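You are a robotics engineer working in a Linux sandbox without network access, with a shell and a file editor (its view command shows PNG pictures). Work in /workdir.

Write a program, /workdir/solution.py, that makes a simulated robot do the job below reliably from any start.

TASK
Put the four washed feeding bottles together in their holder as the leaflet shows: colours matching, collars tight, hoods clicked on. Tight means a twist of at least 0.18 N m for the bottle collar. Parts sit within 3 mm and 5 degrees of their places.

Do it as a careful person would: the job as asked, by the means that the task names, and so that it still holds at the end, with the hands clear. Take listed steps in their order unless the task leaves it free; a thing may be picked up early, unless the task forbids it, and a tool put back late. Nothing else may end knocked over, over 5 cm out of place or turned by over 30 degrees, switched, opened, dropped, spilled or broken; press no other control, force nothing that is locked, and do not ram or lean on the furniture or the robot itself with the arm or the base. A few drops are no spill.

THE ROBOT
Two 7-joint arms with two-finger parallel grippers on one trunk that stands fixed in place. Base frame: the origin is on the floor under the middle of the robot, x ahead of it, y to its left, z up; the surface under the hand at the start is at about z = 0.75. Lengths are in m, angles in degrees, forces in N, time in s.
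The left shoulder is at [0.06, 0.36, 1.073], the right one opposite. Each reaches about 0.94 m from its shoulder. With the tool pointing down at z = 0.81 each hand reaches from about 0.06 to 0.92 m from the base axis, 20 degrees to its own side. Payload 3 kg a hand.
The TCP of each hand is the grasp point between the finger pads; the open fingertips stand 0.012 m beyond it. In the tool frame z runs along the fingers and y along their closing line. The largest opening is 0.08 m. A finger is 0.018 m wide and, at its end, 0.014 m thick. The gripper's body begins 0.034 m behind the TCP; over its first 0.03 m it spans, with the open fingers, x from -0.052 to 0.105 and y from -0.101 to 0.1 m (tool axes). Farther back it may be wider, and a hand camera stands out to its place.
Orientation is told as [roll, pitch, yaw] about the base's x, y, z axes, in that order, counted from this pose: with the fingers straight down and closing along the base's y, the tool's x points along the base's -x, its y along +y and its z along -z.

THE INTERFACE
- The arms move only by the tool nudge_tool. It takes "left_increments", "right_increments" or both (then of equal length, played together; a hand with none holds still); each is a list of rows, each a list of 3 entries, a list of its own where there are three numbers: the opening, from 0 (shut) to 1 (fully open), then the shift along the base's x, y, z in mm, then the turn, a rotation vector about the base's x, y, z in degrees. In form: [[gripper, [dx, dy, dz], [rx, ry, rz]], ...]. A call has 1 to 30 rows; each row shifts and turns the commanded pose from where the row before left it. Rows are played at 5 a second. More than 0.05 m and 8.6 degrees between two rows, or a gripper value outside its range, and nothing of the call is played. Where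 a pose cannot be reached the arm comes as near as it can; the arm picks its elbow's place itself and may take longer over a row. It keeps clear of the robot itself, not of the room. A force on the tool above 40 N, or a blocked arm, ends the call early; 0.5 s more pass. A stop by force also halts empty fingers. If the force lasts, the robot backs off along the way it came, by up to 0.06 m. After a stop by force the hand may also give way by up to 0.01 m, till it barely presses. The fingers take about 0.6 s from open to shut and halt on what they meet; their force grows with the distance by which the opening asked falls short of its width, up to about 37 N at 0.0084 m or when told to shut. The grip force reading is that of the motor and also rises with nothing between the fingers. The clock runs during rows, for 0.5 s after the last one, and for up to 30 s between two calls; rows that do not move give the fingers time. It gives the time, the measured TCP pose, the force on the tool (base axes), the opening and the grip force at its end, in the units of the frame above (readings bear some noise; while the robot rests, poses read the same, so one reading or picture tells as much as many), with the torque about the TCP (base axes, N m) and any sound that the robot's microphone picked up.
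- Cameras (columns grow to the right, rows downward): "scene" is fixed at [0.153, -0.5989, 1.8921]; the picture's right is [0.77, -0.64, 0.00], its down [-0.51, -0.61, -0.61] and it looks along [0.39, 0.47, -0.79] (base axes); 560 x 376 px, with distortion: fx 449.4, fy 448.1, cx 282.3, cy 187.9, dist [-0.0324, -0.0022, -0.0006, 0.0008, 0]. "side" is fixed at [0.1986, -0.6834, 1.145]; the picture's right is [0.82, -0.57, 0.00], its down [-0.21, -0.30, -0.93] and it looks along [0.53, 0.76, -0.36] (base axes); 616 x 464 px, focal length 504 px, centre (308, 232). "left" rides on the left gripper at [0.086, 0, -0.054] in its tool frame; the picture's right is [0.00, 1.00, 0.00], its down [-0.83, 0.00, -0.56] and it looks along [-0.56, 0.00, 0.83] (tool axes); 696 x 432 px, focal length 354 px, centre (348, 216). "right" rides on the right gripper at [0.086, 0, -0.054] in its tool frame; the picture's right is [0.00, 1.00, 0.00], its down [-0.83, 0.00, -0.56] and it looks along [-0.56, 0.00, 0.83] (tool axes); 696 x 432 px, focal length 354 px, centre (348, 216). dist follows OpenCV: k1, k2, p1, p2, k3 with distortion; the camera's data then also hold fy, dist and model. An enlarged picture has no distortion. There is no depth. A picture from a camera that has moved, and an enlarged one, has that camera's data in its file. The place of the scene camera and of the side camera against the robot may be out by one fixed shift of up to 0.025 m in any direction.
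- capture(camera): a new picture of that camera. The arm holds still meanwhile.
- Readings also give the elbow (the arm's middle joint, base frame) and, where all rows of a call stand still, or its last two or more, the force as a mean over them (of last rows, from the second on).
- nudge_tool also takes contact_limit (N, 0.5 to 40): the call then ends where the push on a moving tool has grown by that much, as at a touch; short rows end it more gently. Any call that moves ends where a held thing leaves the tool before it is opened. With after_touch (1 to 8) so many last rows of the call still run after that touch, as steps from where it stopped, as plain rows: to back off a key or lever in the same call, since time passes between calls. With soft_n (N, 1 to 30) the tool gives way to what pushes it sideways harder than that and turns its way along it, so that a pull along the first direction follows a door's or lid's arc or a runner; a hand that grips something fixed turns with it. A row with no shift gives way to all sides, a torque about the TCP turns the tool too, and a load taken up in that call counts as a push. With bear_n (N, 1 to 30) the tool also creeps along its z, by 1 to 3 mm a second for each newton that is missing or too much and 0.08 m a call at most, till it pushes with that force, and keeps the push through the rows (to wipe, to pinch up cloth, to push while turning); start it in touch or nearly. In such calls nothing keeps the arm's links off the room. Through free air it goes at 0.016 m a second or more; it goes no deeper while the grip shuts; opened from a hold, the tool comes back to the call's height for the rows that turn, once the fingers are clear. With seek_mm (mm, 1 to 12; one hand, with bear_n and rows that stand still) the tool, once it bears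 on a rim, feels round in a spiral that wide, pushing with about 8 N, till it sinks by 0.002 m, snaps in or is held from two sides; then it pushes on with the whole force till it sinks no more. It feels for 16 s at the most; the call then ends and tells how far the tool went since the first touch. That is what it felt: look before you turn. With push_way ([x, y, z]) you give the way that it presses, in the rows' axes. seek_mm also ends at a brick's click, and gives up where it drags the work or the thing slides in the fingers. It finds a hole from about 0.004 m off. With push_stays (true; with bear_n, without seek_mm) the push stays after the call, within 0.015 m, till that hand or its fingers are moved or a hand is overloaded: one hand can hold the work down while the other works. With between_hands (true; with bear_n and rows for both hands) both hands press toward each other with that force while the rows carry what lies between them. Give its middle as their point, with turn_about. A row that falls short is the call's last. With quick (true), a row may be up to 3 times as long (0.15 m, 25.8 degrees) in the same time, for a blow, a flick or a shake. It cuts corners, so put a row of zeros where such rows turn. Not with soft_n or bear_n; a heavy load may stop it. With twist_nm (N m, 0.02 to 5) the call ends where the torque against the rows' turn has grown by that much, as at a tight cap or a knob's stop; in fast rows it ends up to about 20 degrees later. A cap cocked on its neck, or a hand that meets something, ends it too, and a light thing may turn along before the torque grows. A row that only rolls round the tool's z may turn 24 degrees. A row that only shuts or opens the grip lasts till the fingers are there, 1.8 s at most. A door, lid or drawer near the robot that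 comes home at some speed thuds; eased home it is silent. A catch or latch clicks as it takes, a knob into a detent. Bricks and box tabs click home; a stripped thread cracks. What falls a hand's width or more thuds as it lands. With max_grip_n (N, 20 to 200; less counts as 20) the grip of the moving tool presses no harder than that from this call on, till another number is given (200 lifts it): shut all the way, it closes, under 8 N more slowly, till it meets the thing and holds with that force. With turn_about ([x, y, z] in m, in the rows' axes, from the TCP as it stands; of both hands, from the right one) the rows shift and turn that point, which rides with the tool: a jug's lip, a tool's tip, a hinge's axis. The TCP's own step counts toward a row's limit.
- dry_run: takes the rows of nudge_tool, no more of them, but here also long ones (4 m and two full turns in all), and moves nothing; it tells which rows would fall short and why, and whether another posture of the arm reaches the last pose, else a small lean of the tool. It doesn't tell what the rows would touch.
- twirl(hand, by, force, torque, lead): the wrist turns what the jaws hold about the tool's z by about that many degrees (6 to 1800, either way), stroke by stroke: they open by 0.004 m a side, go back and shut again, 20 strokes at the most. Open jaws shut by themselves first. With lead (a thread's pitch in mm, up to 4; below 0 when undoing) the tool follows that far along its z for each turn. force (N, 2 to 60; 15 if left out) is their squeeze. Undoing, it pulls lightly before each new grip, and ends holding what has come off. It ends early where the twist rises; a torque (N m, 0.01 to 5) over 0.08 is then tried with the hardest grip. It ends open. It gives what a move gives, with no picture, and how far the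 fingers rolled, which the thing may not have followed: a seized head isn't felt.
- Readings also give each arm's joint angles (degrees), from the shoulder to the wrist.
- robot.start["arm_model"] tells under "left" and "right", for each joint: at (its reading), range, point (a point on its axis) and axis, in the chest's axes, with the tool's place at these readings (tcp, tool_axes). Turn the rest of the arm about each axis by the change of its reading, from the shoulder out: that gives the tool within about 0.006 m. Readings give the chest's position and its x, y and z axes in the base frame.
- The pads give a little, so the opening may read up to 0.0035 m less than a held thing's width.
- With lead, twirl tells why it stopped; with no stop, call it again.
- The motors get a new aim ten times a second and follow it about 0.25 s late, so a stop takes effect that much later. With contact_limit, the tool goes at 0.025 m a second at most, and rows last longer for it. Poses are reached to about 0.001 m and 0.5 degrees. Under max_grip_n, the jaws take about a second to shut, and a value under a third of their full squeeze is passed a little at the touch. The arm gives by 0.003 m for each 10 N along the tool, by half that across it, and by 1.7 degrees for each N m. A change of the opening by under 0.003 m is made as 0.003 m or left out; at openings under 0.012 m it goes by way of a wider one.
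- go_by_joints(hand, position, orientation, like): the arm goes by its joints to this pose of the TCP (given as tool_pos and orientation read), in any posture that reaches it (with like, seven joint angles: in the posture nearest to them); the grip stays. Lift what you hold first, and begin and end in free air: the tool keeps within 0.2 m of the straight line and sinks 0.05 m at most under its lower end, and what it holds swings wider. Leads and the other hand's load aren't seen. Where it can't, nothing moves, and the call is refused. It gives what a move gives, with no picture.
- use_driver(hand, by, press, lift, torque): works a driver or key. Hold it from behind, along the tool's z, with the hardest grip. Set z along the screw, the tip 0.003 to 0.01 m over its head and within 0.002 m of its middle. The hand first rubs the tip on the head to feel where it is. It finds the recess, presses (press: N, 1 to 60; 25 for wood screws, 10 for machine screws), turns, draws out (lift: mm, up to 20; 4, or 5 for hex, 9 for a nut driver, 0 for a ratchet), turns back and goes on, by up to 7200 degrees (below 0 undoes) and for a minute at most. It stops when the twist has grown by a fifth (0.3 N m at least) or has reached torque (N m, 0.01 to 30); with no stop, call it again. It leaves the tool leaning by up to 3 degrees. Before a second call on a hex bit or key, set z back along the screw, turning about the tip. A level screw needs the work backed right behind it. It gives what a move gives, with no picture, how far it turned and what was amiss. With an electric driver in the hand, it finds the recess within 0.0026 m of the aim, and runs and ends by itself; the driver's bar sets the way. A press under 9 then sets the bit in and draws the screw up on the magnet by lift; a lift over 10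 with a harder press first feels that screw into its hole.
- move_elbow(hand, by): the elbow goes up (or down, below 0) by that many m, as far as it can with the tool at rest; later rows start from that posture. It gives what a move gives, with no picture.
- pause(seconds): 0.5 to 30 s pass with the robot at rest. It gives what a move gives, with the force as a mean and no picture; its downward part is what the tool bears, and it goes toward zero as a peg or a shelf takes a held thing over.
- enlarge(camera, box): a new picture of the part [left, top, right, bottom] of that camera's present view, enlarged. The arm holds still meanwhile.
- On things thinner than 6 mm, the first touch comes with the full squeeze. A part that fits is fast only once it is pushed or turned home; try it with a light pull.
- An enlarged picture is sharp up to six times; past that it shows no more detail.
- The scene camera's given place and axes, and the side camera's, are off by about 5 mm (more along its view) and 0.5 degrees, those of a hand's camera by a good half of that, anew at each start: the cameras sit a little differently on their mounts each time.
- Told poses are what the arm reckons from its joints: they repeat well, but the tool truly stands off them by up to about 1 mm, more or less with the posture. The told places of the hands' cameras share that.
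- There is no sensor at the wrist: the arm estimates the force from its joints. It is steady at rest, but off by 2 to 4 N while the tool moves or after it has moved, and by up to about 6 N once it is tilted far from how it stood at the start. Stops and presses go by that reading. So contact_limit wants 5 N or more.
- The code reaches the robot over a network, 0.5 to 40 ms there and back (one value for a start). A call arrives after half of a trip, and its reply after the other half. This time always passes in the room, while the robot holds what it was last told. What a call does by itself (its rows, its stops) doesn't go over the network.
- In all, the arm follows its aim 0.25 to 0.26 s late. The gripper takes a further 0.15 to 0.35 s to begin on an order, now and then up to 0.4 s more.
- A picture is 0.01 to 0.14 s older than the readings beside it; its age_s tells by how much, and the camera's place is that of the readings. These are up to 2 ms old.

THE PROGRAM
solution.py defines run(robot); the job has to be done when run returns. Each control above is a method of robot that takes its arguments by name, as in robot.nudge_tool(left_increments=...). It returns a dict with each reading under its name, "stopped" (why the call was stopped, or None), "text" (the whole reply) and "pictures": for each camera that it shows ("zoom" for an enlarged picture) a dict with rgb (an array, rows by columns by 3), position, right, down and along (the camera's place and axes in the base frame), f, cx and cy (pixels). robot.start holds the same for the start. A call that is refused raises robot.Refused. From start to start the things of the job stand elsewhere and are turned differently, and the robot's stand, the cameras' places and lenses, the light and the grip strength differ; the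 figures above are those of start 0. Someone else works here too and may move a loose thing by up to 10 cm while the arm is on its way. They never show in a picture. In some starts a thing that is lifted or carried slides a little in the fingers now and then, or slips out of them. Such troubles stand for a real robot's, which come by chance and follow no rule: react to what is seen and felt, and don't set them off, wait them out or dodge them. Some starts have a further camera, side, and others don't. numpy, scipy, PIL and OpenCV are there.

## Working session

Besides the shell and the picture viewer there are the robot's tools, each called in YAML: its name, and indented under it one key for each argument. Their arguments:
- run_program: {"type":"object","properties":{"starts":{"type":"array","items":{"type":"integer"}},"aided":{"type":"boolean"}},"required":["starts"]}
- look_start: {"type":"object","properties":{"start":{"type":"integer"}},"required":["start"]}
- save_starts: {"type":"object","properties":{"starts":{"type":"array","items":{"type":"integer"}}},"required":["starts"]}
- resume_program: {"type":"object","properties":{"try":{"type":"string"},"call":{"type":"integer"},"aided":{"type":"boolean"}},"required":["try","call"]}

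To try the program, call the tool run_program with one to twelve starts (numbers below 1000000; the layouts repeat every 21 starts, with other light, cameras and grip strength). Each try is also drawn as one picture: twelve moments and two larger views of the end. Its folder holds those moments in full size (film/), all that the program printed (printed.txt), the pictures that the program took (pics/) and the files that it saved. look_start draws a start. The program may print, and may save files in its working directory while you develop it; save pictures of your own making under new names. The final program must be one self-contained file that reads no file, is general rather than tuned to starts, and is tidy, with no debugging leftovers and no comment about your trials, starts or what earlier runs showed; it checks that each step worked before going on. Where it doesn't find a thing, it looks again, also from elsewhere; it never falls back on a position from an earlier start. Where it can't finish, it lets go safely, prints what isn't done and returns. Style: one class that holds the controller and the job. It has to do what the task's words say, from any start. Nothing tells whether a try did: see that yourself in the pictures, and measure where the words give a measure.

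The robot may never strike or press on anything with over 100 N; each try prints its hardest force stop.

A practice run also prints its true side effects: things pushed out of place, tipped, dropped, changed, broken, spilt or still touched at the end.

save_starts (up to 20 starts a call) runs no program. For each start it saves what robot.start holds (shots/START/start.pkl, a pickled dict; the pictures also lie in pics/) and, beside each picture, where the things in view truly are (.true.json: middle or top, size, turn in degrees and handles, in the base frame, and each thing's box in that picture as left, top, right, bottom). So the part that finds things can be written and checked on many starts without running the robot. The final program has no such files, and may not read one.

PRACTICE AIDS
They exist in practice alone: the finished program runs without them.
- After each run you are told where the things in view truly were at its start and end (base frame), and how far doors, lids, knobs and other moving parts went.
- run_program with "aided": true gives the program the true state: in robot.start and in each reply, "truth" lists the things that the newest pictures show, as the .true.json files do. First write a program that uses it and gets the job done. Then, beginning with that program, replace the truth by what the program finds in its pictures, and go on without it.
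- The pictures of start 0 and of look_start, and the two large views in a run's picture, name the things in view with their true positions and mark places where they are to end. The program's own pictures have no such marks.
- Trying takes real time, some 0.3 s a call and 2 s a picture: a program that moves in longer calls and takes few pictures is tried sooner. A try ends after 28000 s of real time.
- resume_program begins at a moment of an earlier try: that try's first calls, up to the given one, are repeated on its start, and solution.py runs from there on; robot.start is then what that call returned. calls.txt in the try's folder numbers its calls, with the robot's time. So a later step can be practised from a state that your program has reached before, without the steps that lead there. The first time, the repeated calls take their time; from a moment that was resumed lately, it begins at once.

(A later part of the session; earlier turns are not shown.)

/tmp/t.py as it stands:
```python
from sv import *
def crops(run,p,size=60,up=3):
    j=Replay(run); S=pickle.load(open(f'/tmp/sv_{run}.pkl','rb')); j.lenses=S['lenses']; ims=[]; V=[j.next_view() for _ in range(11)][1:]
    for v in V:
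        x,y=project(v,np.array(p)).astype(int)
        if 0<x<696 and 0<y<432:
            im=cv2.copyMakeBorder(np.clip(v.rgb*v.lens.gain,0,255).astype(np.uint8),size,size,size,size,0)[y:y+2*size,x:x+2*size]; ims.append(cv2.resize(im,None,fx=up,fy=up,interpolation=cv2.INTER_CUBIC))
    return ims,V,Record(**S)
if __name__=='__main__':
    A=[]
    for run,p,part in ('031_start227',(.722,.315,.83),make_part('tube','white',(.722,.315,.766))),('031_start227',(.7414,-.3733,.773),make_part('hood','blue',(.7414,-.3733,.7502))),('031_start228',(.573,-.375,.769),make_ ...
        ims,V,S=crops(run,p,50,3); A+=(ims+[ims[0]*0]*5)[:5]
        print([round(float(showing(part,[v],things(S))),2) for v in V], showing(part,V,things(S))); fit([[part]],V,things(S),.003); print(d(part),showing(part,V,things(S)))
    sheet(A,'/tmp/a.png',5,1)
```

```bash
cd /workdir && cat dev/sim.py; cat dev/logging_tail.py; cat dev/SURVEY_ONLY; cat src/build.py; cat /tmp/t6.py; ls runs; ls /tmp/sv_*
```

```text
"""offline plan simulator: kinematic robot, perfect vision"""
from rp import *
import time,traceback,rp
RUNS={0:'031_start210',1:'032_start232',2:'031_start212',3:'032_start234',4:'032_start235',5:'032_start236',6:'032_start237',7:'032_start238',8:'032_start239',9:'032_start240',15:'032_start246'}
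RUNS.update({L:f'031_start{210+L}' for L in (10,11,12,13,14,16,17,18,19,20)})
class Refused(Exception): pass
def follow(arm,q,p,R):
    q=q[None].copy(); low,high=(arm.limits+np.radians([2,-2])).T; low[3]=np.radians(29)
    for _ in range(25):
        t,now,places,axes=forward(arm,q); miss=np.c_[p-t,.2*rotvec(R@now.swapaxes(1,2))]
        if np.linalg.norm(miss)<2e-4: break
        J=np.concatenate([np.cross(axes,t[:,None]-places),.2*axes],2)*np.array([1,1,.8,1,1,1,1])[:,None]
        step=np.array([1,1,.8,1,1,1,1])*(J@np.linalg.solve(J.swapaxes(1,2)@J+1e-4*np.eye(6),miss[...,None]))[...,0]
        q=np.clip(q+step/np.maximum(1,np.abs(step).max()/.2),low,high)
    return q[0],np.linalg.norm(miss)
class Fake:
    Refused=Refused
    def __init__(s,start):
        s.start=start; s.arms={h:make_arm(start,h) for h in SIDE}; s.clock=0; s.n=0; s.w={h:.08 for h in SIDE}; s.width={h:0 for h in SIDE}
        s.T={h:(PARK*[1,SIDE[h],1],tool_axes(0)) for h in SIDE}; s.q={h:inverse(s.arms[h],s.T[h][0][None],s.T[h][1][None])[0][0] for h in SIDE}; s.notes={}
        s.start=dict(start,**s.reply())
    def reply(s):
        r=dict(stopped=None,clock=s.clock,text='',heard='snap')
        for h in SIDE: r.update({h+'_tool_pos':s.T[h][0].tolist(),h+'_orientation':Rotation.from_matrix(s.T[h][1]@DOWNWARD).as_euler('xyz',degrees=True).tolist(),h+'_joint angles':np.degrees(s.q[h]).tolist(),h+'_gripper_width':s.w[h],h+'_grasp_force':30})
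        return r
    def note(s,key,v):
        key=(s.job.doing,)+key
        if v<s.notes.get(key,0): s.notes[key]=v
    def watch(s,h):
        j=s.job; p,R=s.T[h]; B=hand_balls(s.w[h],j.held[h]); n=len(hand_balls(0)); C=placed(B,p[None],R[None])[0]; F,r=forearm_balls(s.arms[h],s.q[h][None]); F=F[0]
        for t in j.things():
            g=gap_to(t,C)-B[:,3]; name=t.kind if t.kind!='box' else 'box%.0f'%(t.half[0]*1e3)
            own=t.kind!='box' and np.linalg.norm((middle(t)-p)[:2])<.06 or t.kind=='box' and t.half[2]<.006
            if not own:
                s.note((h,'hand',name),g[:n].min())
                if len(g)>n and j.doing[1]=='far': s.note((h,'held',name),g[n:].min())
            s.note((h,'forearm',name),(gap_to(t,F)-r).min())
        if F[:,0].max()>j.centre()[0]-.22: s.note((h,'forearm','table'),(F[:,2]-r).min()-TABLE)
        o=OTHER[h]; B2=hand_balls(s.w[o]); C2=placed(B2,s.T[o][0][None],s.T[o][1][None])[0]; F2,_=forearm_balls(s.arms[o],s.q[o][None])
        A=np.r_[np.c_[C,B[:,3]],np.c_[F,r]]; A2=np.r_[np.c_[C2,B2[:,3]],np.c_[F2[0],r]]
        s.note((h,'other arm',f'z{p[2]:.1f}',f'z{s.T[o][0][2]:.1f}'),(np.linalg.norm(A[:,None,:3]-A2[:,:3],axis=2)-A[:,3:]-A2[:,3]).min()-.005)
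    def nudge_tool(s,dry=False,**k):
        h=[h for h in SIDE if h+'_increments' in k][0]; rows=k[h+'_increments']; (p,R),q=s.T[h],s.q[h]; worst=0
        assert len(rows)<=30,len(rows)
        for g,d,r in rows:
            if not dry: assert np.linalg.norm(d)<=50 and (np.linalg.norm(r)<=8.6),(d,r)
            p,R=p+np.array(d)*MM,turn(np.radians(r))@R
            moving=np.any(d) or np.any(r)
            if moving: q,miss=follow(s.arms[h],q,p,R); worst=max(worst,miss)
            if not dry:
                s.T[h],s.q[h]=(p,R),q; s.w[h]=max(g*.08,s.width[h] if g*.08<s.width[h] else 0)
                if moving: s.watch(h); s.note((h,'short'),.004-miss)
        if dry: return dict(text='every row is in reach' if worst<.003 else 'short')
        if worst>.003:
            t,now,_,_=forward(s.arms[h],q[None]); s.T[h]=t[0],now[0]
        s.clock+=len(rows)/5+.5; s.n+=1; return s.reply()
    def dry_run(s,**k): return s.nudge_tool(dry=True,**k)
    def go_by_joints(s,hand,position,orientation,like):
        p,R=np.array(position),Rotation.from_euler('xyz',orientation,degrees=True).as_matrix()@DOWNWARD
        q,miss=follow(s.arms[hand],np.radians(like),p,R); q0=s.q[hand]
        if miss>.003: raise Refused(f'go_by_joints {position}')
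        for f in np.linspace(0,1,12):
            s.q[hand]=q0+f*(q-q0); t,now,_,_=forward(s.arms[hand],s.q[hand][None]); s.T[hand]=t[0],now[0]; s.watch(hand)
        s.T[hand]=p,R; s.clock+=4; s.n+=1; s.job.say('J'); return s.reply()
def _refine(part,*a,**k): part.quality=.8
G=BottleAssembly.run.__globals__; G['refine']=_refine
class Sim(BottleAssembly):
    def __init__(s,L):
        robot=Fake(pickle.load(open(f'/workdir/shots/{L}/start.pkl','rb'))); super().__init__(robot); robot.job=s
        S=pickle.load(open(f'/tmp/sv_{RUNS[L]}.pkl','rb'))
        for k in 'stacks','loose','fixtures','blocks','floor': setattr(s,k,S[k])
        s.doing=('start','far'); s.out=[]; s.tours=1
    def say(s,t): s.out.append(t)
    def survey(s): s.tours+=1
    def look(s,h): s.robot.clock+=.7; return Record(tool=s.pose(h),opening=s.robot.w[h])
    def follow_holder(s,*a,**k): return True
    def follow_stack(s,c,*a,**k): k=s.stacks[c]; return k[len(k)>1].p
    def check_held(s,hand,view):
        (p,R),hold=view.tool,s.held[hand]; return make_part(hold.kind,hold.colour,p+R@hold.p,R@hold.a)
    def check_seated(s,*a): pass
    def twist(s,h): return True
    def hover(s,hand,hold,goal,lift,look):
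        s.doing=(s.doing[0],'far'); p,R=super().hover(hand,hold,goal,lift,look); s.doing=(s.doing[0],'near')
        c=s.options(hand,[hold],goal,R)[2][0][0]; s.say(f'{tilt_of(-R[:,2]):.0f}°c{c:.1f}'); return p,R
    def close_on(s,hand,hold,part):
        s.robot.width[hand]=hold.grip.width; s.doing=(f'{part.kind}/{part.colour}','far')
        s.say(f"| {hand[0].upper()}:{part.colour[:2]}{'' if part.a[2]>.9 else '(%.0f)'%tilt_of(part.a)}{'*' if hold.grip is not GRIPS[part.kind][0] or hold.tips else ''}"); super().close_on(hand,hold,part)
    def set_down(s,hand,rest): s.say(f'RELAY({rest.p[0]:.2f},{rest.p[1]:.2f})'); super().set_down(hand,rest)
    def insert(s,hand,c): s.say('>'+c[:2]); super().insert(hand,c)
    def run_down(s,c): s.doing=('run_down/'+c,'near'); s.robot.width=dict.fromkeys(SIDE,.05); super().run_down(c)
    def tighten(s):
        s.doing=('tighten%d'%len(s.tight),'near'); s.robot.width=dict.fromkeys(SIDE,.05); was=set(s.tight); 
        st={c:stance(s.arms,s.stacks,c,s.loose+s.fixtures,s.floor) for c in COLOURS}
        super().tighten(); c=(s.tight-was).pop(); s.say(f'| {c[:2]} by {st[c][1]} c{st[c][0]:.1f}')
    def make_room(s):
        c=s.centre(); r=s.rings()[0].p-s.rings()[3].p; super().make_room(); r2=s.rings()[0].p-s.rings()[3].p
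        if np.any(r!=r2): s.say(f'ROOM {((s.centre()-c)/MM).round()[:2]} {np.degrees(np.arctan2(r[0],r[1])-np.arctan2(r2[0],r2[1])):.0f}')
    def next_step(s):
        step=s.left_to_do()[0][0]
        if step!=getattr(s,'step',None): s.step=step; s.say('\n  '+step)
        try: super().next_step()
        except (RuntimeError,Refused) as e: s.say(f'!!! {e}'); s.errors=getattr(s,'errors',0)+1; assert s.errors<3,'gave up'; raise
G['print']=lambda *a: None
if __name__=='__main__':
    for L in map(int,sys.argv[1:]):
        t=time.process_time(); j=Sim(L)
        try: j.run()
        except Exception as e: j.say(traceback.format_exc() if 'gave up' not in str(e) else 'GAVE UP')
        print(f'L{L} left {len(j.left_to_do())} robot {j.robot.clock:.0f}s calls {j.robot.n} cpu {time.process_time()-t:.0f}',' '.join(j.out))
        print('  NOTES',[(k[0][0],k[0][1],*k[1:],round(v/MM)) for k,v in j.robot.notes.items() if v<-.0015],flush=True)


# ================= development logging =================
import pickle, time, traceback, os
np.set_printoptions(precision=4, suppress=True, linewidth=200)
_J = Record(job=None, n=0, calls=0, quiet=0, t0=time.time(), worst={})
import builtins
def print(*a):
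    line = ' '.join(map(str, a))
    with open('log.txt', 'a') as f: f.write(line + '\n')
    if line.startswith(('Setback', 'Not done', 'All four', 'The hands', 'Traceback')): builtins.print((_t() + ' ' + line)[:130])
def _t(): return f"[{_J.calls} t{_J.job.state['clock']:.0f}]"
def _d(p): return f"{p.kind}/{p.colour} {(p.p / MM).round(1)} t{tilt_of(p.a):.0f} q{p.quality:.2f}"
def _draw(v, parts, name):
    im = np.clip(v.rgb * v.lens.gain, 0, 255).astype(np.uint8)
    for p in parts:
        if p.kind == 'box': continue
        P, N, T, s = outline(p, v.eye, max(1.5 * MM, np.linalg.norm(p.p - v.eye) / 70)); k = ~hidden(P, v.eye, [o for o in parts if o is not p and o.kind != 'box'])
        for (x, y), f in zip(project(v, P[k]), s[k]):
            if abs(x) < 3000 and abs(y) < 3000: cv2.circle(im, (int(x * 16), int(y * 16)), 12, (255, 0, 0) if f else (0, 255, 255), -1, cv2.LINE_AA, 4)
    cv2.putText(im, name, (4, 16), 0, .55, (255, 0, 255), 2)
    cv2.imwrite(f'v_{name}.jpg', im[..., ::-1], [cv2.IMWRITE_JPEG_QUALITY, 80])
class _Counted:
    def __init__(s, r): s.r = r; s.start = r.start; s.Refused = r.Refused
    def __getattr__(s, n):
        def f(**k):
            _J.calls += 1; r = getattr(s.r, n)(**k)
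            _J.text = r['text']
            if r.get('truth'): _J.truth = r['truth']
            if n not in ('capture', 'dry_run'):
                with open('trace.txt', 'a') as f: f.write(f"{_J.calls} {n} {r['clock']:.1f} " + ' | '.join(' '.join(str(r[h + c]) for c in ('_tool_pos', '_orientation', '_joint angles', '_elbow', '_force', '_torque', '_gripper_width', '_grasp_force')) for h in SIDE if h + '_increments' in k or k.get('hand') == h) + '\n')
            return r
        return f
def _truth(p):
    T = [t for t in getattr(_J, 'truth', []) if {'bottle': 'feeding', 'ring': 'xx'}.get(p.kind, p.kind) in t['name']]
    if not T: return ''
    t = min(T, key=lambda t: np.linalg.norm(middle(p) - t['centre'])); e = (middle(p) - t['centre']) / MM
    return f" ERR {e.round(1)} tilt {t['tilt']}" if np.linalg.norm(e) < 25 else ''
class Logged(BottleAssembly):
    def __init__(s, robot):
        super().__init__(_Counted(robot)); _J.job = s; s.last = None; s.inhand = []
    def call(s, control, **k):
        st = super().call(control, **k)
        if st or s.state.get('heard'):
            h = k.get('hand') or [h for h in SIDE if h + '_increments' in k][0]
            print(_t(), '   stop', (st or '')[:130].split('; the comm')[0], s.state.get('heard'), s.state[h + '_tool_pos'], 'F', s.state[h + '_force'], 'w', s.state[h + '_gripper_width'])
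        return st
    def flush(s):
        if s.last:
            v, name = s.last; s.last = None; _draw(v, s.loose + sum(s.stacks.values(), []) + s.inhand, name); s.inhand = []
    def play(s, hand, steps, **k):
        s.flush(); r = super().play(hand, steps, **k)
        if 'bear_n' in k: print(_t(), '   bear', k, s.state[hand + '_tool_pos'], 'F', s.state[hand + '_force'], 'w', s.state[hand + '_gripper_width'], [l[:200] for l in s.state['text'].split('\n') if not l.startswith(('left', 'right', 'chest', 'clock', 'truth'))] if 'seek_mm' in k else '')
        return r
    def look(s, hand):
        v = super().look(hand); v.n = _J.calls; v.hand = hand; s.last = v, f'{_J.calls:04d}'
        _J.views[v.n] = (hand, v.tool, v.opening); return v
    def tour(s):
        s.views = super().tour(); return s.views
    def survey(s):
        t = time.process_time(); super().survey()
        print(_t(), 'SURVEY', s.centre(), len(s.fixtures) - 3, 'blocks; wanted', s.wanted(), f'cpu {time.process_time() - t:.0f}', [(l.shift / MM).round(1) for l in s.lenses.values()])
        print('   weak:', [_d(p) + f' s{getattr(p, "score", 0):.2f}' for p in s.loose if p.quality < .35 or getattr(p, 'score', 1) < .65])
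        for v in s.views: _draw(v, s.loose + sum(s.stacks.values(), []), f'{v.n:04d}')
        s.last = None; s.dump()
    def dump(s):
        pickle.dump({k: v for k, v in vars(s).items() if k not in ('robot', 'state', 'views', 'last', 'inhand', 'floor') and not callable(v)}, open(f'state_{_J.calls:04d}.pkl', 'wb'))
        if _J.floor is not s.floor: pickle.dump(s.floor, open(f'floor_{_J.calls:04d}.pkl', 'wb')); _J.floor = s.floor
        pickle.dump(_J.views, open('views.pkl', 'wb'))
    def next_step(s):
        s.flush(); s.dump(); print(_t(), 'STEP', s.left_to_do()[0][0], f'wall {time.time() - _J.t0:.0f} cpu {time.process_time():.0f}')
        try: super().next_step()
        except Exception: s.flush(); s.dump(); print(_t(), 'FAILED'); raise
    def close_on(s, hand, hold, part):
        was = middle(part); print(_t(), ' take', hand, _d(part), f'slant {np.degrees(np.arctan2(hold.a[0], -hold.a[2])):.0f} w{hold.grip.width}')
        try: super().close_on(hand, hold, part)
        finally: print(_t(), '   seen', _d(part), 'moved', ((middle(part) - was) / MM).round(1), _truth(part), 'tool', s.state[hand + '_orientation'], 'w', s.state[hand + '_gripper_width'], s.state[hand + '_grasp_force'])
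    def check_held(s, hand, view):
        h = s.held[hand]; p, a = h.p, h.a; global fit_held; keep = fit_held; got = []
        def spy(*k): got.append(keep(*k)); s.inhand = [got[0]]; return got[0]
        fit_held = spy
        try: part = super().check_held(hand, view)
        except RuntimeError: print(_t(), '   lost', _d(got[0]), view.opening, s.state[hand + '_grasp_force']); raise
        finally: fit_held = keep
        part.quality = got[0].quality
        print(_t(), f'   held d{((h.p - p) / MM).round(1)} da{np.degrees(np.cross(a, h.a)).round(1)} q{part.quality:.2f} w{view.opening} f{s.state[hand + "_grasp_force"]}', _truth(part)); return part
    def follow_stack(s, colour, view, around=()):
        k = s.stacks[colour]; was = k[len(k) > 1].p; p = super().follow_stack(colour, view, around)
        print(_t(), f'   stack {colour} {(p / MM).round(1)} d{((p - was) / MM).round(1)} off-ring {((p - k[0].p) / MM).round(1)[:2]} q', [round(float(x.quality), 2) for x in k], _truth(k[len(k) > 1])); return p
    def descend(s, hand, p, R):
        r = super().descend(hand, p, R); print(_t(), f'   down {((s.pose(hand)[0] - p) / MM).round(1)} F', s.state[hand + '_force'], f'tilt {tilt_of(-R[:, 2]):.0f}'); return r
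    def check_seated(s, hand, part, colour):
        try: super().check_seated(hand, part, colour)
        finally: print(_t(), '   seated', _d(part), 'off', ((part.p - s.seat(part.kind, colour).p) / MM).round(1), _truth(part))
    def settle(s, hand, p, R):
        try: super().settle(hand, p, R)
        except RuntimeError: print(_t(), '   SHORT', p, Rotation.from_matrix(R @ DOWNWARD).as_euler('xyz', degrees=True).round(), s.state[hand + '_tool_pos'], s.state[hand + '_orientation'], s.state[hand + '_joint angles']); raise
    def reaches(s, hand, poses):
        r = super().reaches(hand, poses)
        if not r: print(_t(), '   DRY', hand, poses[-1][0], Rotation.from_matrix(poses[-1][1] @ DOWNWARD).as_euler('xyz', degrees=True).round(), _J.text[:260])
        return r
    def change_posture(s, hand, *a):
        was = s.state[hand + '_joint angles']; super().change_posture(hand, *a); print(_t(), '   posture', hand, was, s.state[hand + '_joint angles'])
    def set_down(s, hand, rest):
        print(_t(), ' set down', _d(rest)); super().set_down(hand, rest)
    def make_room(s):
        c = s.centre(); super().make_room(); print(_t(), 'ROOM', ((s.centre() - c) / MM).round(1), [round(float(stance(s.arms, {k: stack_up(v[0], ('bottle', 'teat')) for k, v in s.stacks.items()}, c, s.fixtures, s.floor)[0]), 1) for c in COLOURS])
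    def twist(s, hand):
        log, play = [], s.play
        def spy(*a, **k):
            r = play(*a, **k); log.append((s.state[hand + '_torque'][2], s.state[OTHER[hand] + '_torque'][2])); return r
        log.append((s.state[hand + '_torque'][2], s.state[OTHER[hand] + '_torque'][2])); s.play = spy
        try: r = super().twist(hand)
        finally: del s.play
        print(_t(), '   twist', hand, r, log, 'F', s.state[hand + '_force'], s.state[OTHER[hand] + '_force'], s.state[OTHER[hand] + '_joint angles']); return r
def run(robot):
    _J.views = {}; _J.floor = None
    job = Logged(robot)
    if os.path.exists('/workdir/dev/SURVEY_ONLY'):
        job.let_go_safely(); job.survey()
        if job.wanted(): job.survey()
        try: exec(open('/workdir/dev/SURVEY_ONLY').read(), globals() | {'job': job})
        except Exception: print(traceback.format_exc())
        job.flush()
        pickle.dump(getattr(_J, 'truth', None), open('truth.pkl', 'wb')); print(_t(), 'END', f'wall {time.time() - _J.t0:.0f} cpu {time.process_time():.0f}'); return
    if RESUME:
        import glob
        for f in sorted(glob.glob(f'/workdir/runs/{RESUME[0]}/state_*.pkl')):
            if int(f[-8:-4]) <= RESUME[1]: vars(job).update(pickle.load(open(f, 'rb')))
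        floors = [f for f in sorted(glob.glob(f'/workdir/runs/{RESUME[0]}/floor_*.pkl')) if int(f[-8:-4]) <= RESUME[1]]
        job.floor = pickle.load(open(floors[-1], 'rb')) if floors else pickle.load(open('/tmp/scene105.pkl', 'rb'))[3]
        _J.calls = RESUME[1]
        for k, n in enumerate(('let_go_safely', 'survey')):
            def once(k=k, n=n): delattr(job, n)
            setattr(job, n, once)
    try: job.run()
    except Exception: print(traceback.format_exc())
    job.flush(); job.dump(); print(_t(), 'END', f'wall {time.time() - _J.t0:.0f} cpu {time.process_time():.0f}')
c = job.centre()
far = [p for p in job.loose if p.kind == 'collar' and p.p[0] > .93]
if far:
    p = far[0]; costs = job.hold_costs(p)
    for h, x in zip(HOLDS['collar'], costs[1]):
        if x < np.inf:
            P, R, C = (col[0] for col in job.options('right', [h], p)); k = C.argmin()
            job.give_turn('right')
            print('hold', h.tips, x, P[k], job.reaches('right', job.route('right', P[k] + HOVER * UP, R[k]) + [(P[k], R[k])]), _J.text[:300])
    job.shift(p, job.hold_costs(job.seat('bottle', 'blue')).min())
lying = [p for p in job.loose if p.kind == 'bottle' and p.a[2] < .3]
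if lying:
    p = lying[0]; last = job.hold_costs(job.seat('bottle', p.colour))
    job.shift(p, last); p = job.loose[-1]
    job.insert(job.take(p, job.hold_costs(p) + last), p.colour)
import sys
parts=[open(f'/workdir/src/{f}.py').read().strip('\n') for f in('head','a_geometry','b_vision','c_planning','d_job')]
text=parts[0]+'\n\n'+'\n\n\n'.join(parts[1:])+'\n'
if sys.argv[1:2]==['dev']:
    text+=f"\nRESUME = {(sys.argv[2],int(sys.argv[3])) if sys.argv[2:] else None}\n"+open('/workdir/dev/logging_tail.py').read()
open('/workdir/solution.py','w').write(text); compile(text,'solution.py','exec'); print(text.count('\n'),'lines')
from sim import *
sys.path.insert(0,'/tmp')
from t import crops
np.set_printoptions(precision=3,suppress=True,linewidth=160)
def name(t): return f'{t.kind}{t.p.round(2)}'
def why(j,goal,hand,lim=-.008):
    arm=j.arms[hand]; others=[t for t in j.things() if t is not goal]; floor=j.floor; out=[]
    for h in HOLDS[goal.kind]:
        p,R,raised=tool_poses(h,goal,DOWNWARD,floor); tilt=tilt_of(-R[...,2]); balls=hand_balls(h.grip.clear); lifts=(0,.01,.022,.036,.052,.07)
        C=placed(balls,p,R); G=np.array([clearance(C,balls[:,3],[t],lifts) for t in others]); gap=G.min(0); own=clearance(C,balls[:,3],[goal],lifts); hr=headroom(C,balls[:,3],floor)
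        q,reached=inverse(arm,p,R); t,now,_,_=forward(arm,q); miss=np.linalg.norm(t-p,axis=1); con=pad_contact(h.grip,goal,p,R); F,r=forearm_balls(arm,q); fg=clearance(F,r,others)
        sc=np.minimum(np.minimum(np.minimum(gap,fg),own+.006),4*hr).clip(None,.008)-miss-(tilt>78)-.01*((con<.0045)&(raised>0))
        for k in np.flatnonzero(sc>lim): out.append((sc[k],f'{hand} low{h.grip.low} slant {np.degrees(np.arctan2(h.a[0],-h.a[2])):.0f} tilt {tilt[k]:.0f} gap {gap[k]/MM:.1f} {name(others[G[:,k].argmin()])} own {own[k]/MM:.1f} fore {fg[k]/MM:.0f} head {hr[k]/MM:.1f} miss {miss[k]/MM:.1f} raised {raised[k]/MM:.1f} con {con[k]/MM:.0f} {np.degrees(q[k]).round()}'))
    for s,l in sorted(out)[::-1][:6]: print('   ',l)
if __name__=='__main__':
  A=[]
  for L,xy in (6,(.544,.181)),(9,(.749,.22)),(9,(.906,.189)):
    j=Sim(L); goal=min([p for p in j.loose if p.kind=='tube'],key=lambda p:np.linalg.norm(middle(p)[:2]-xy)); j.loose=[goal]; print(L,d(goal),goal.a,[name(b) for b in j.blocks],j.rings()[0].p)
    print(' empty holder',j.hold_costs(goal).min()); why(j,goal,'left')
    j.stacks={c:stack_up(k[0],('bottle',)) for c,k in j.stacks.items()}; print(' full',j.hold_costs(goal).min()); why(j,goal,'left')
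    

003_start0
005_start0
006_start0
007_start0
008_start0
009_start0
010_start0
011_start0
012_start0
013_start0
014_start0
015_start0
016_start0
017_start0
018_start0
019_start0
020_start0
021_start0
022_start0
023_start0
024_start2
024_start20
025_start105
025_start106
025_start107
025_start108
025_start109
025_start110
025_start111
025_start112
025_start113
025_start114
025_start120
025_start125
026_start0
026_start3
026_start4
027_start4
028_start0
028_start3
028_start4
028_start6
029_start6
030_start0
031_start210
031_start212
031_start220
031_start221
031_start222
031_start223
031_start224
031_start226
031_start227
031_start228
031_start229
031_start230
032_start231
032_start232
032_start234
032_start235
032_start236
032_start237
032_start238
032_start239
032_start240
032_start246
/tmp/sv_025_start105.pkl
/tmp/sv_025_start106.pkl
/tmp/sv_025_start107.pkl
/tmp/sv_025_start108.pkl
/tmp/sv_025_start109.pkl
/tmp/sv_025_start110.pkl
/tmp/sv_025_start111.pkl
/tmp/sv_025_start112.pkl
/tmp/sv_025_start113.pkl
/tmp/sv_025_start114.pkl
/tmp/sv_025_start120.pkl
/tmp/sv_025_start125.pkl
/tmp/sv_031_start210.pkl
/tmp/sv_031_start212.pkl
/tmp/sv_031_start220.pkl
/tmp/sv_031_start221.pkl
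/tmp/sv_031_start222.pkl
/tmp/sv_031_start223.pkl
/tmp/sv_031_start224.pkl
/tmp/sv_031_start226.pkl
/tmp/sv_031_start227.pkl
/tmp/sv_031_start228.pkl
/tmp/sv_031_start229.pkl
/tmp/sv_031_start230.pkl
/tmp/sv_032_start232.pkl
/tmp/sv_032_start234.pkl
/tmp/sv_032_start235.pkl
/tmp/sv_032_start236.pkl
/tmp/sv_032_start237.pkl
/tmp/sv_032_start238.pkl
/tmp/sv_032_start239.pkl
/tmp/sv_032_start240.pkl
/tmp/sv_032_start246.pkl
```

```bash
cd /workdir && cp /tmp/t6.py dev/t6.py && cp /tmp/t.py dev/t.py && mkdir -p dev/sv && cp /tmp/sv_03*.pkl dev/sv/ && ./py dev/t6.py; ls shots/9 shots/9/pics
```

```text
6 tube/white [542.6 141.8 756.5] t73.0 q0.51 [0.019 0.956 0.292] ['box[0.42 0.2  0.79]', 'box[0.5  0.2  0.79]', 'box[0.58 0.2  0.79]', 'box[0.66 0.2  0.79]'] [0.541 0.088 0.76 ]
 empty holder 5.232193681188287
    left low0.0 slant 75 tilt 2 gap 8.3 box[ 0.58 -0.02  0.76] own 6.0 fore 15 head 2.0 miss 0.0 raised 12.2 con 7 [ 24.  29.  -0. 129.  -3.  24. -65.]
    left low0.0 slant 90 tilt 17 gap 7.4 box[ 0.58 -0.02  0.76] own 6.0 fore 30 head 2.0 miss 0.0 raised 10.6 con 17 [ 28.  32.  -2. 123. -23.  37. -45.]
    left low0.0 slant -75 tilt 2 gap 2.6 box[0.58 0.2  0.79] own 6.0 fore 15 head 2.0 miss 0.0 raised 11.8 con 9 [ 35.  30. -10. 130.   9.  22. 105.]
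    left low0.0 slant -90 tilt 17 gap 2.0 ring[0.57 0.02 0.76] own 6.0 fore 30 head 2.0 miss 0.1 raised 10.3 con 17 [ 56.  35. -27. 126.  -0.  30. 105.]
    left low0.028 slant 105 tilt 36 gap 0.1 box[0.58 0.2  0.79] own 2.0 fore 23 head 2.0 miss 0.0 raised 13.0 con 6 [ 28.  38.  -1. 109. -21.  66. -49.]
    left low0.028 slant 105 tilt 34 gap -0.7 box[0.58 0.2  0.79] own 2.0 fore 24 head 2.0 miss 0.0 raised 11.6 con 10 [ 31.  30.  -3. 126. -55.  41. -16.]
 full inf
    left low0.07100000000000001 slant 45 tilt 36 gap -1.6 box[0.58 0.2  0.79] own -1.0 fore 20 head 2.0 miss 0.0 raised 3.6 con 7 [   5.   31.    2.  121.   40.   53. -101.]
    left low0.07100000000000001 slant -45 tilt 33 gap -2.5 box[0.58 0.2  0.79] own 2.0 fore 20 head 2.0 miss 0.0 raised 1.4 con 8 [  6.  30.   2. 125.  43.  46.  72.]
    left low0.07100000000000001 slant -30 tilt 46 gap -3.1 box[0.58 0.2  0.79] own 2.0 fore 30 head 1.7 miss 0.0 raised 2.7 con 6 [  1.  32.   3. 124.  57.  55.  62.]
    left low0.07100000000000001 slant 45 tilt 30 gap -3.6 box[0.58 0.2  0.79] own 2.0 fore 20 head 3.7 miss 0.0 raised 0.0 con 7 [   7.   28.    3.  128.   48.   39. -117.]
    left low0.07100000000000001 slant -45 tilt 28 gap -4.5 box[0.58 0.2  0.79] own 2.0 fore 22 head 6.5 miss 0.0 raised 0.0 con 7 [  8.  27.   4. 131.  54.  34.  54.]
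    left low0.07100000000000001 slant -30 tilt 46 gap -4.8 box[0.58 0.2  0.79] own 2.0 fore 30 head 2.0 miss 0.0 raised 2.1 con 6 [  2.  27.   5. 133.  89.  40.  -1.]
9 tube/white [724.3 252.  762.7] t77.8 q0.65 [ 0.62  -0.755  0.212] ['box[0.82 0.21 0.79]', 'box[0.74 0.2  0.79]', 'box[0.66 0.2  0.79]', 'box[0.58 0.19 0.79]'] [0.74  0.095 0.76 ]
 empty holder inf
    left low0.0 slant -90 tilt 27 gap 10.9 box[0.74 0.2  0.79] own 1.0 fore 30 head 2.0 miss 0.0 raised 17.6 con 0 [  3.  52.   2.  83.  28.  59. -67.]
    left low0.0 slant 90 tilt 28 gap 9.3 box[0.82 0.21 0.79] own 1.0 fore 30 head 2.0 miss 0.2 raised 18.0 con 0 [ -12.   54.   20.   83.   11.   57. -195.]
    left low0.0 slant -105 tilt 32 gap 5.6 box[0.74 0.2  0.79] own 2.0 fore 30 head 2.0 miss 0.0 raised 15.6 con 0 [  2.  46.   4.  96.  47.  40. -83.]
    left low0.07100000000000001 slant 60 tilt 22 gap -4.8 box[0.82 0.21 0.79] own 2.0 fore 19 head 2.2 miss 0.0 raised 0.0 con 6 [  18.   63.   -1.   63.  -22.   65. -195.]
    left low0.0 slant 105 tilt 36 gap 6.3 box[0.74 0.2  0.79] own -1.0 fore 30 head 2.0 miss 0.4 raised 17.9 con 0 [ -14.   51.   21.   93.   29.   44. -195.]
    left low0.07100000000000001 slant -75 tilt 13 gap -6.1 box[0.74 0.2  0.79] own 2.0 fore 7 head 4.3 miss 0.0 raised 0.0 con 7 [ 16.  54.  -1.  81. -16.  41. -20.]
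 full inf
    left low0.0 slant -90 tilt 27 gap 10.9 box[0.74 0.2  0.79] own 1.0 fore 30 head 2.0 miss 0.0 raised 17.6 con 0 [  3.  52.   2.  83.  28.  59. -67.]
    left low0.0 slant 90 tilt 28 gap 9.3 box[0.82 0.21 0.79] own 1.0 fore 30 head 2.0 miss 0.2 raised 18.0 con 0 [ -12.   54.   20.   83.   11.   57. -195.]
    left low0.0 slant -105 tilt 32 gap 5.6 box[0.74 0.2  0.79] own 2.0 fore 30 head 2.0 miss 0.0 raised 15.6 con 0 [  2.  46.   4.  96.  47.  40. -83.]
    left low0.0 slant 105 tilt 36 gap 6.3 box[0.74 0.2  0.79] own -1.0 fore 30 head 2.0 miss 0.4 raised 17.9 con 0 [ -14.   51.   21.   93.   29.   44. -195.]
    left low0.0 slant 75 tilt 8 gap -7.5 box[0.74 0.2  0.79] own 5.0 fore 9 head 2.0 miss 0.0 raised 10.3 con 14 [  -9.   53.   22.   86.  -18.   53. -195.]
    left low0.0 slant 120 tilt 47 gap 3.0 box[0.74 0.2  0.79] own -1.0 fore 30 head 1.3 miss 0.6 raised 16.9 con 0 [ -10.   48.   16.   97.   59.   41. -195.]
9 tube/white [885.8 223.4 754.3] t78.5 q0.56 [ 0.513 -0.835  0.2  ] ['box[0.82 0.21 0.79]', 'box[0.74 0.2  0.79]', 'box[0.66 0.2  0.79]', 'box[0.58 0.19 0.79]'] [0.74  0.095 0.76 ]
 empty holder inf
    left low0.028 slant -90 tilt 24 gap 2.0 box[0.82 0.21 0.79] own 2.0 fore 3 head 2.0 miss 0.0 raised 11.6 con 17 [ 12.  79.  -1.  41. -10.  37. -37.]
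    left low0.028 slant 90 tilt 27 gap 2.2 box[0.82 0.21 0.79] own 1.0 fore -0 head 2.0 miss 0.1 raised 12.5 con 17 [   6.   78.   12.   44.  -33.   35. -195.]
 full inf
    left low0.028 slant -90 tilt 24 gap 2.0 box[0.82 0.21 0.79] own 2.0 fore 3 head 2.0 miss 0.0 raised 11.6 con 17 [ 12.  79.  -1.  41. -10.  37. -37.]
    left low0.028 slant 90 tilt 27 gap 2.2 box[0.82 0.21 0.79] own 1.0 fore -0 head 2.0 miss 0.1 raised 12.5 con 17 [   6.   78.   12.   44.  -33.   35. -195.]
Hood: squashes (.0438 at 37N), slides home at ~8 N (base .8755), real click at 18-20 N (bear_n), reply key "heard": "snap", 1.2 mm lower. Ring pitch .078
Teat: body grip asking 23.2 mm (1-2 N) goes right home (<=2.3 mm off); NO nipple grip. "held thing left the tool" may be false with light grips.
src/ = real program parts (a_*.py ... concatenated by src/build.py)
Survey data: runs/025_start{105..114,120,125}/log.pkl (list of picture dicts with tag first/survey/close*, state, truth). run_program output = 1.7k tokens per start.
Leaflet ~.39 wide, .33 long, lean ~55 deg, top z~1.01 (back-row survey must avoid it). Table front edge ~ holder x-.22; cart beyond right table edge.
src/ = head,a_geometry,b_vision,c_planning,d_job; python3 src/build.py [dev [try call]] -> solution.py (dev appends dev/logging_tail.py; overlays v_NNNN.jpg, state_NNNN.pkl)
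shots/9:
pics
start.pkl

shots/9/pics:
000_left.json
000_left.png
000_left.true.json
000_right.json
000_right.png
000_right.true.json
000_scene.json
000_scene.png
000_scene.true.json
000_side.json
000_side.png
000_side.true.json
```

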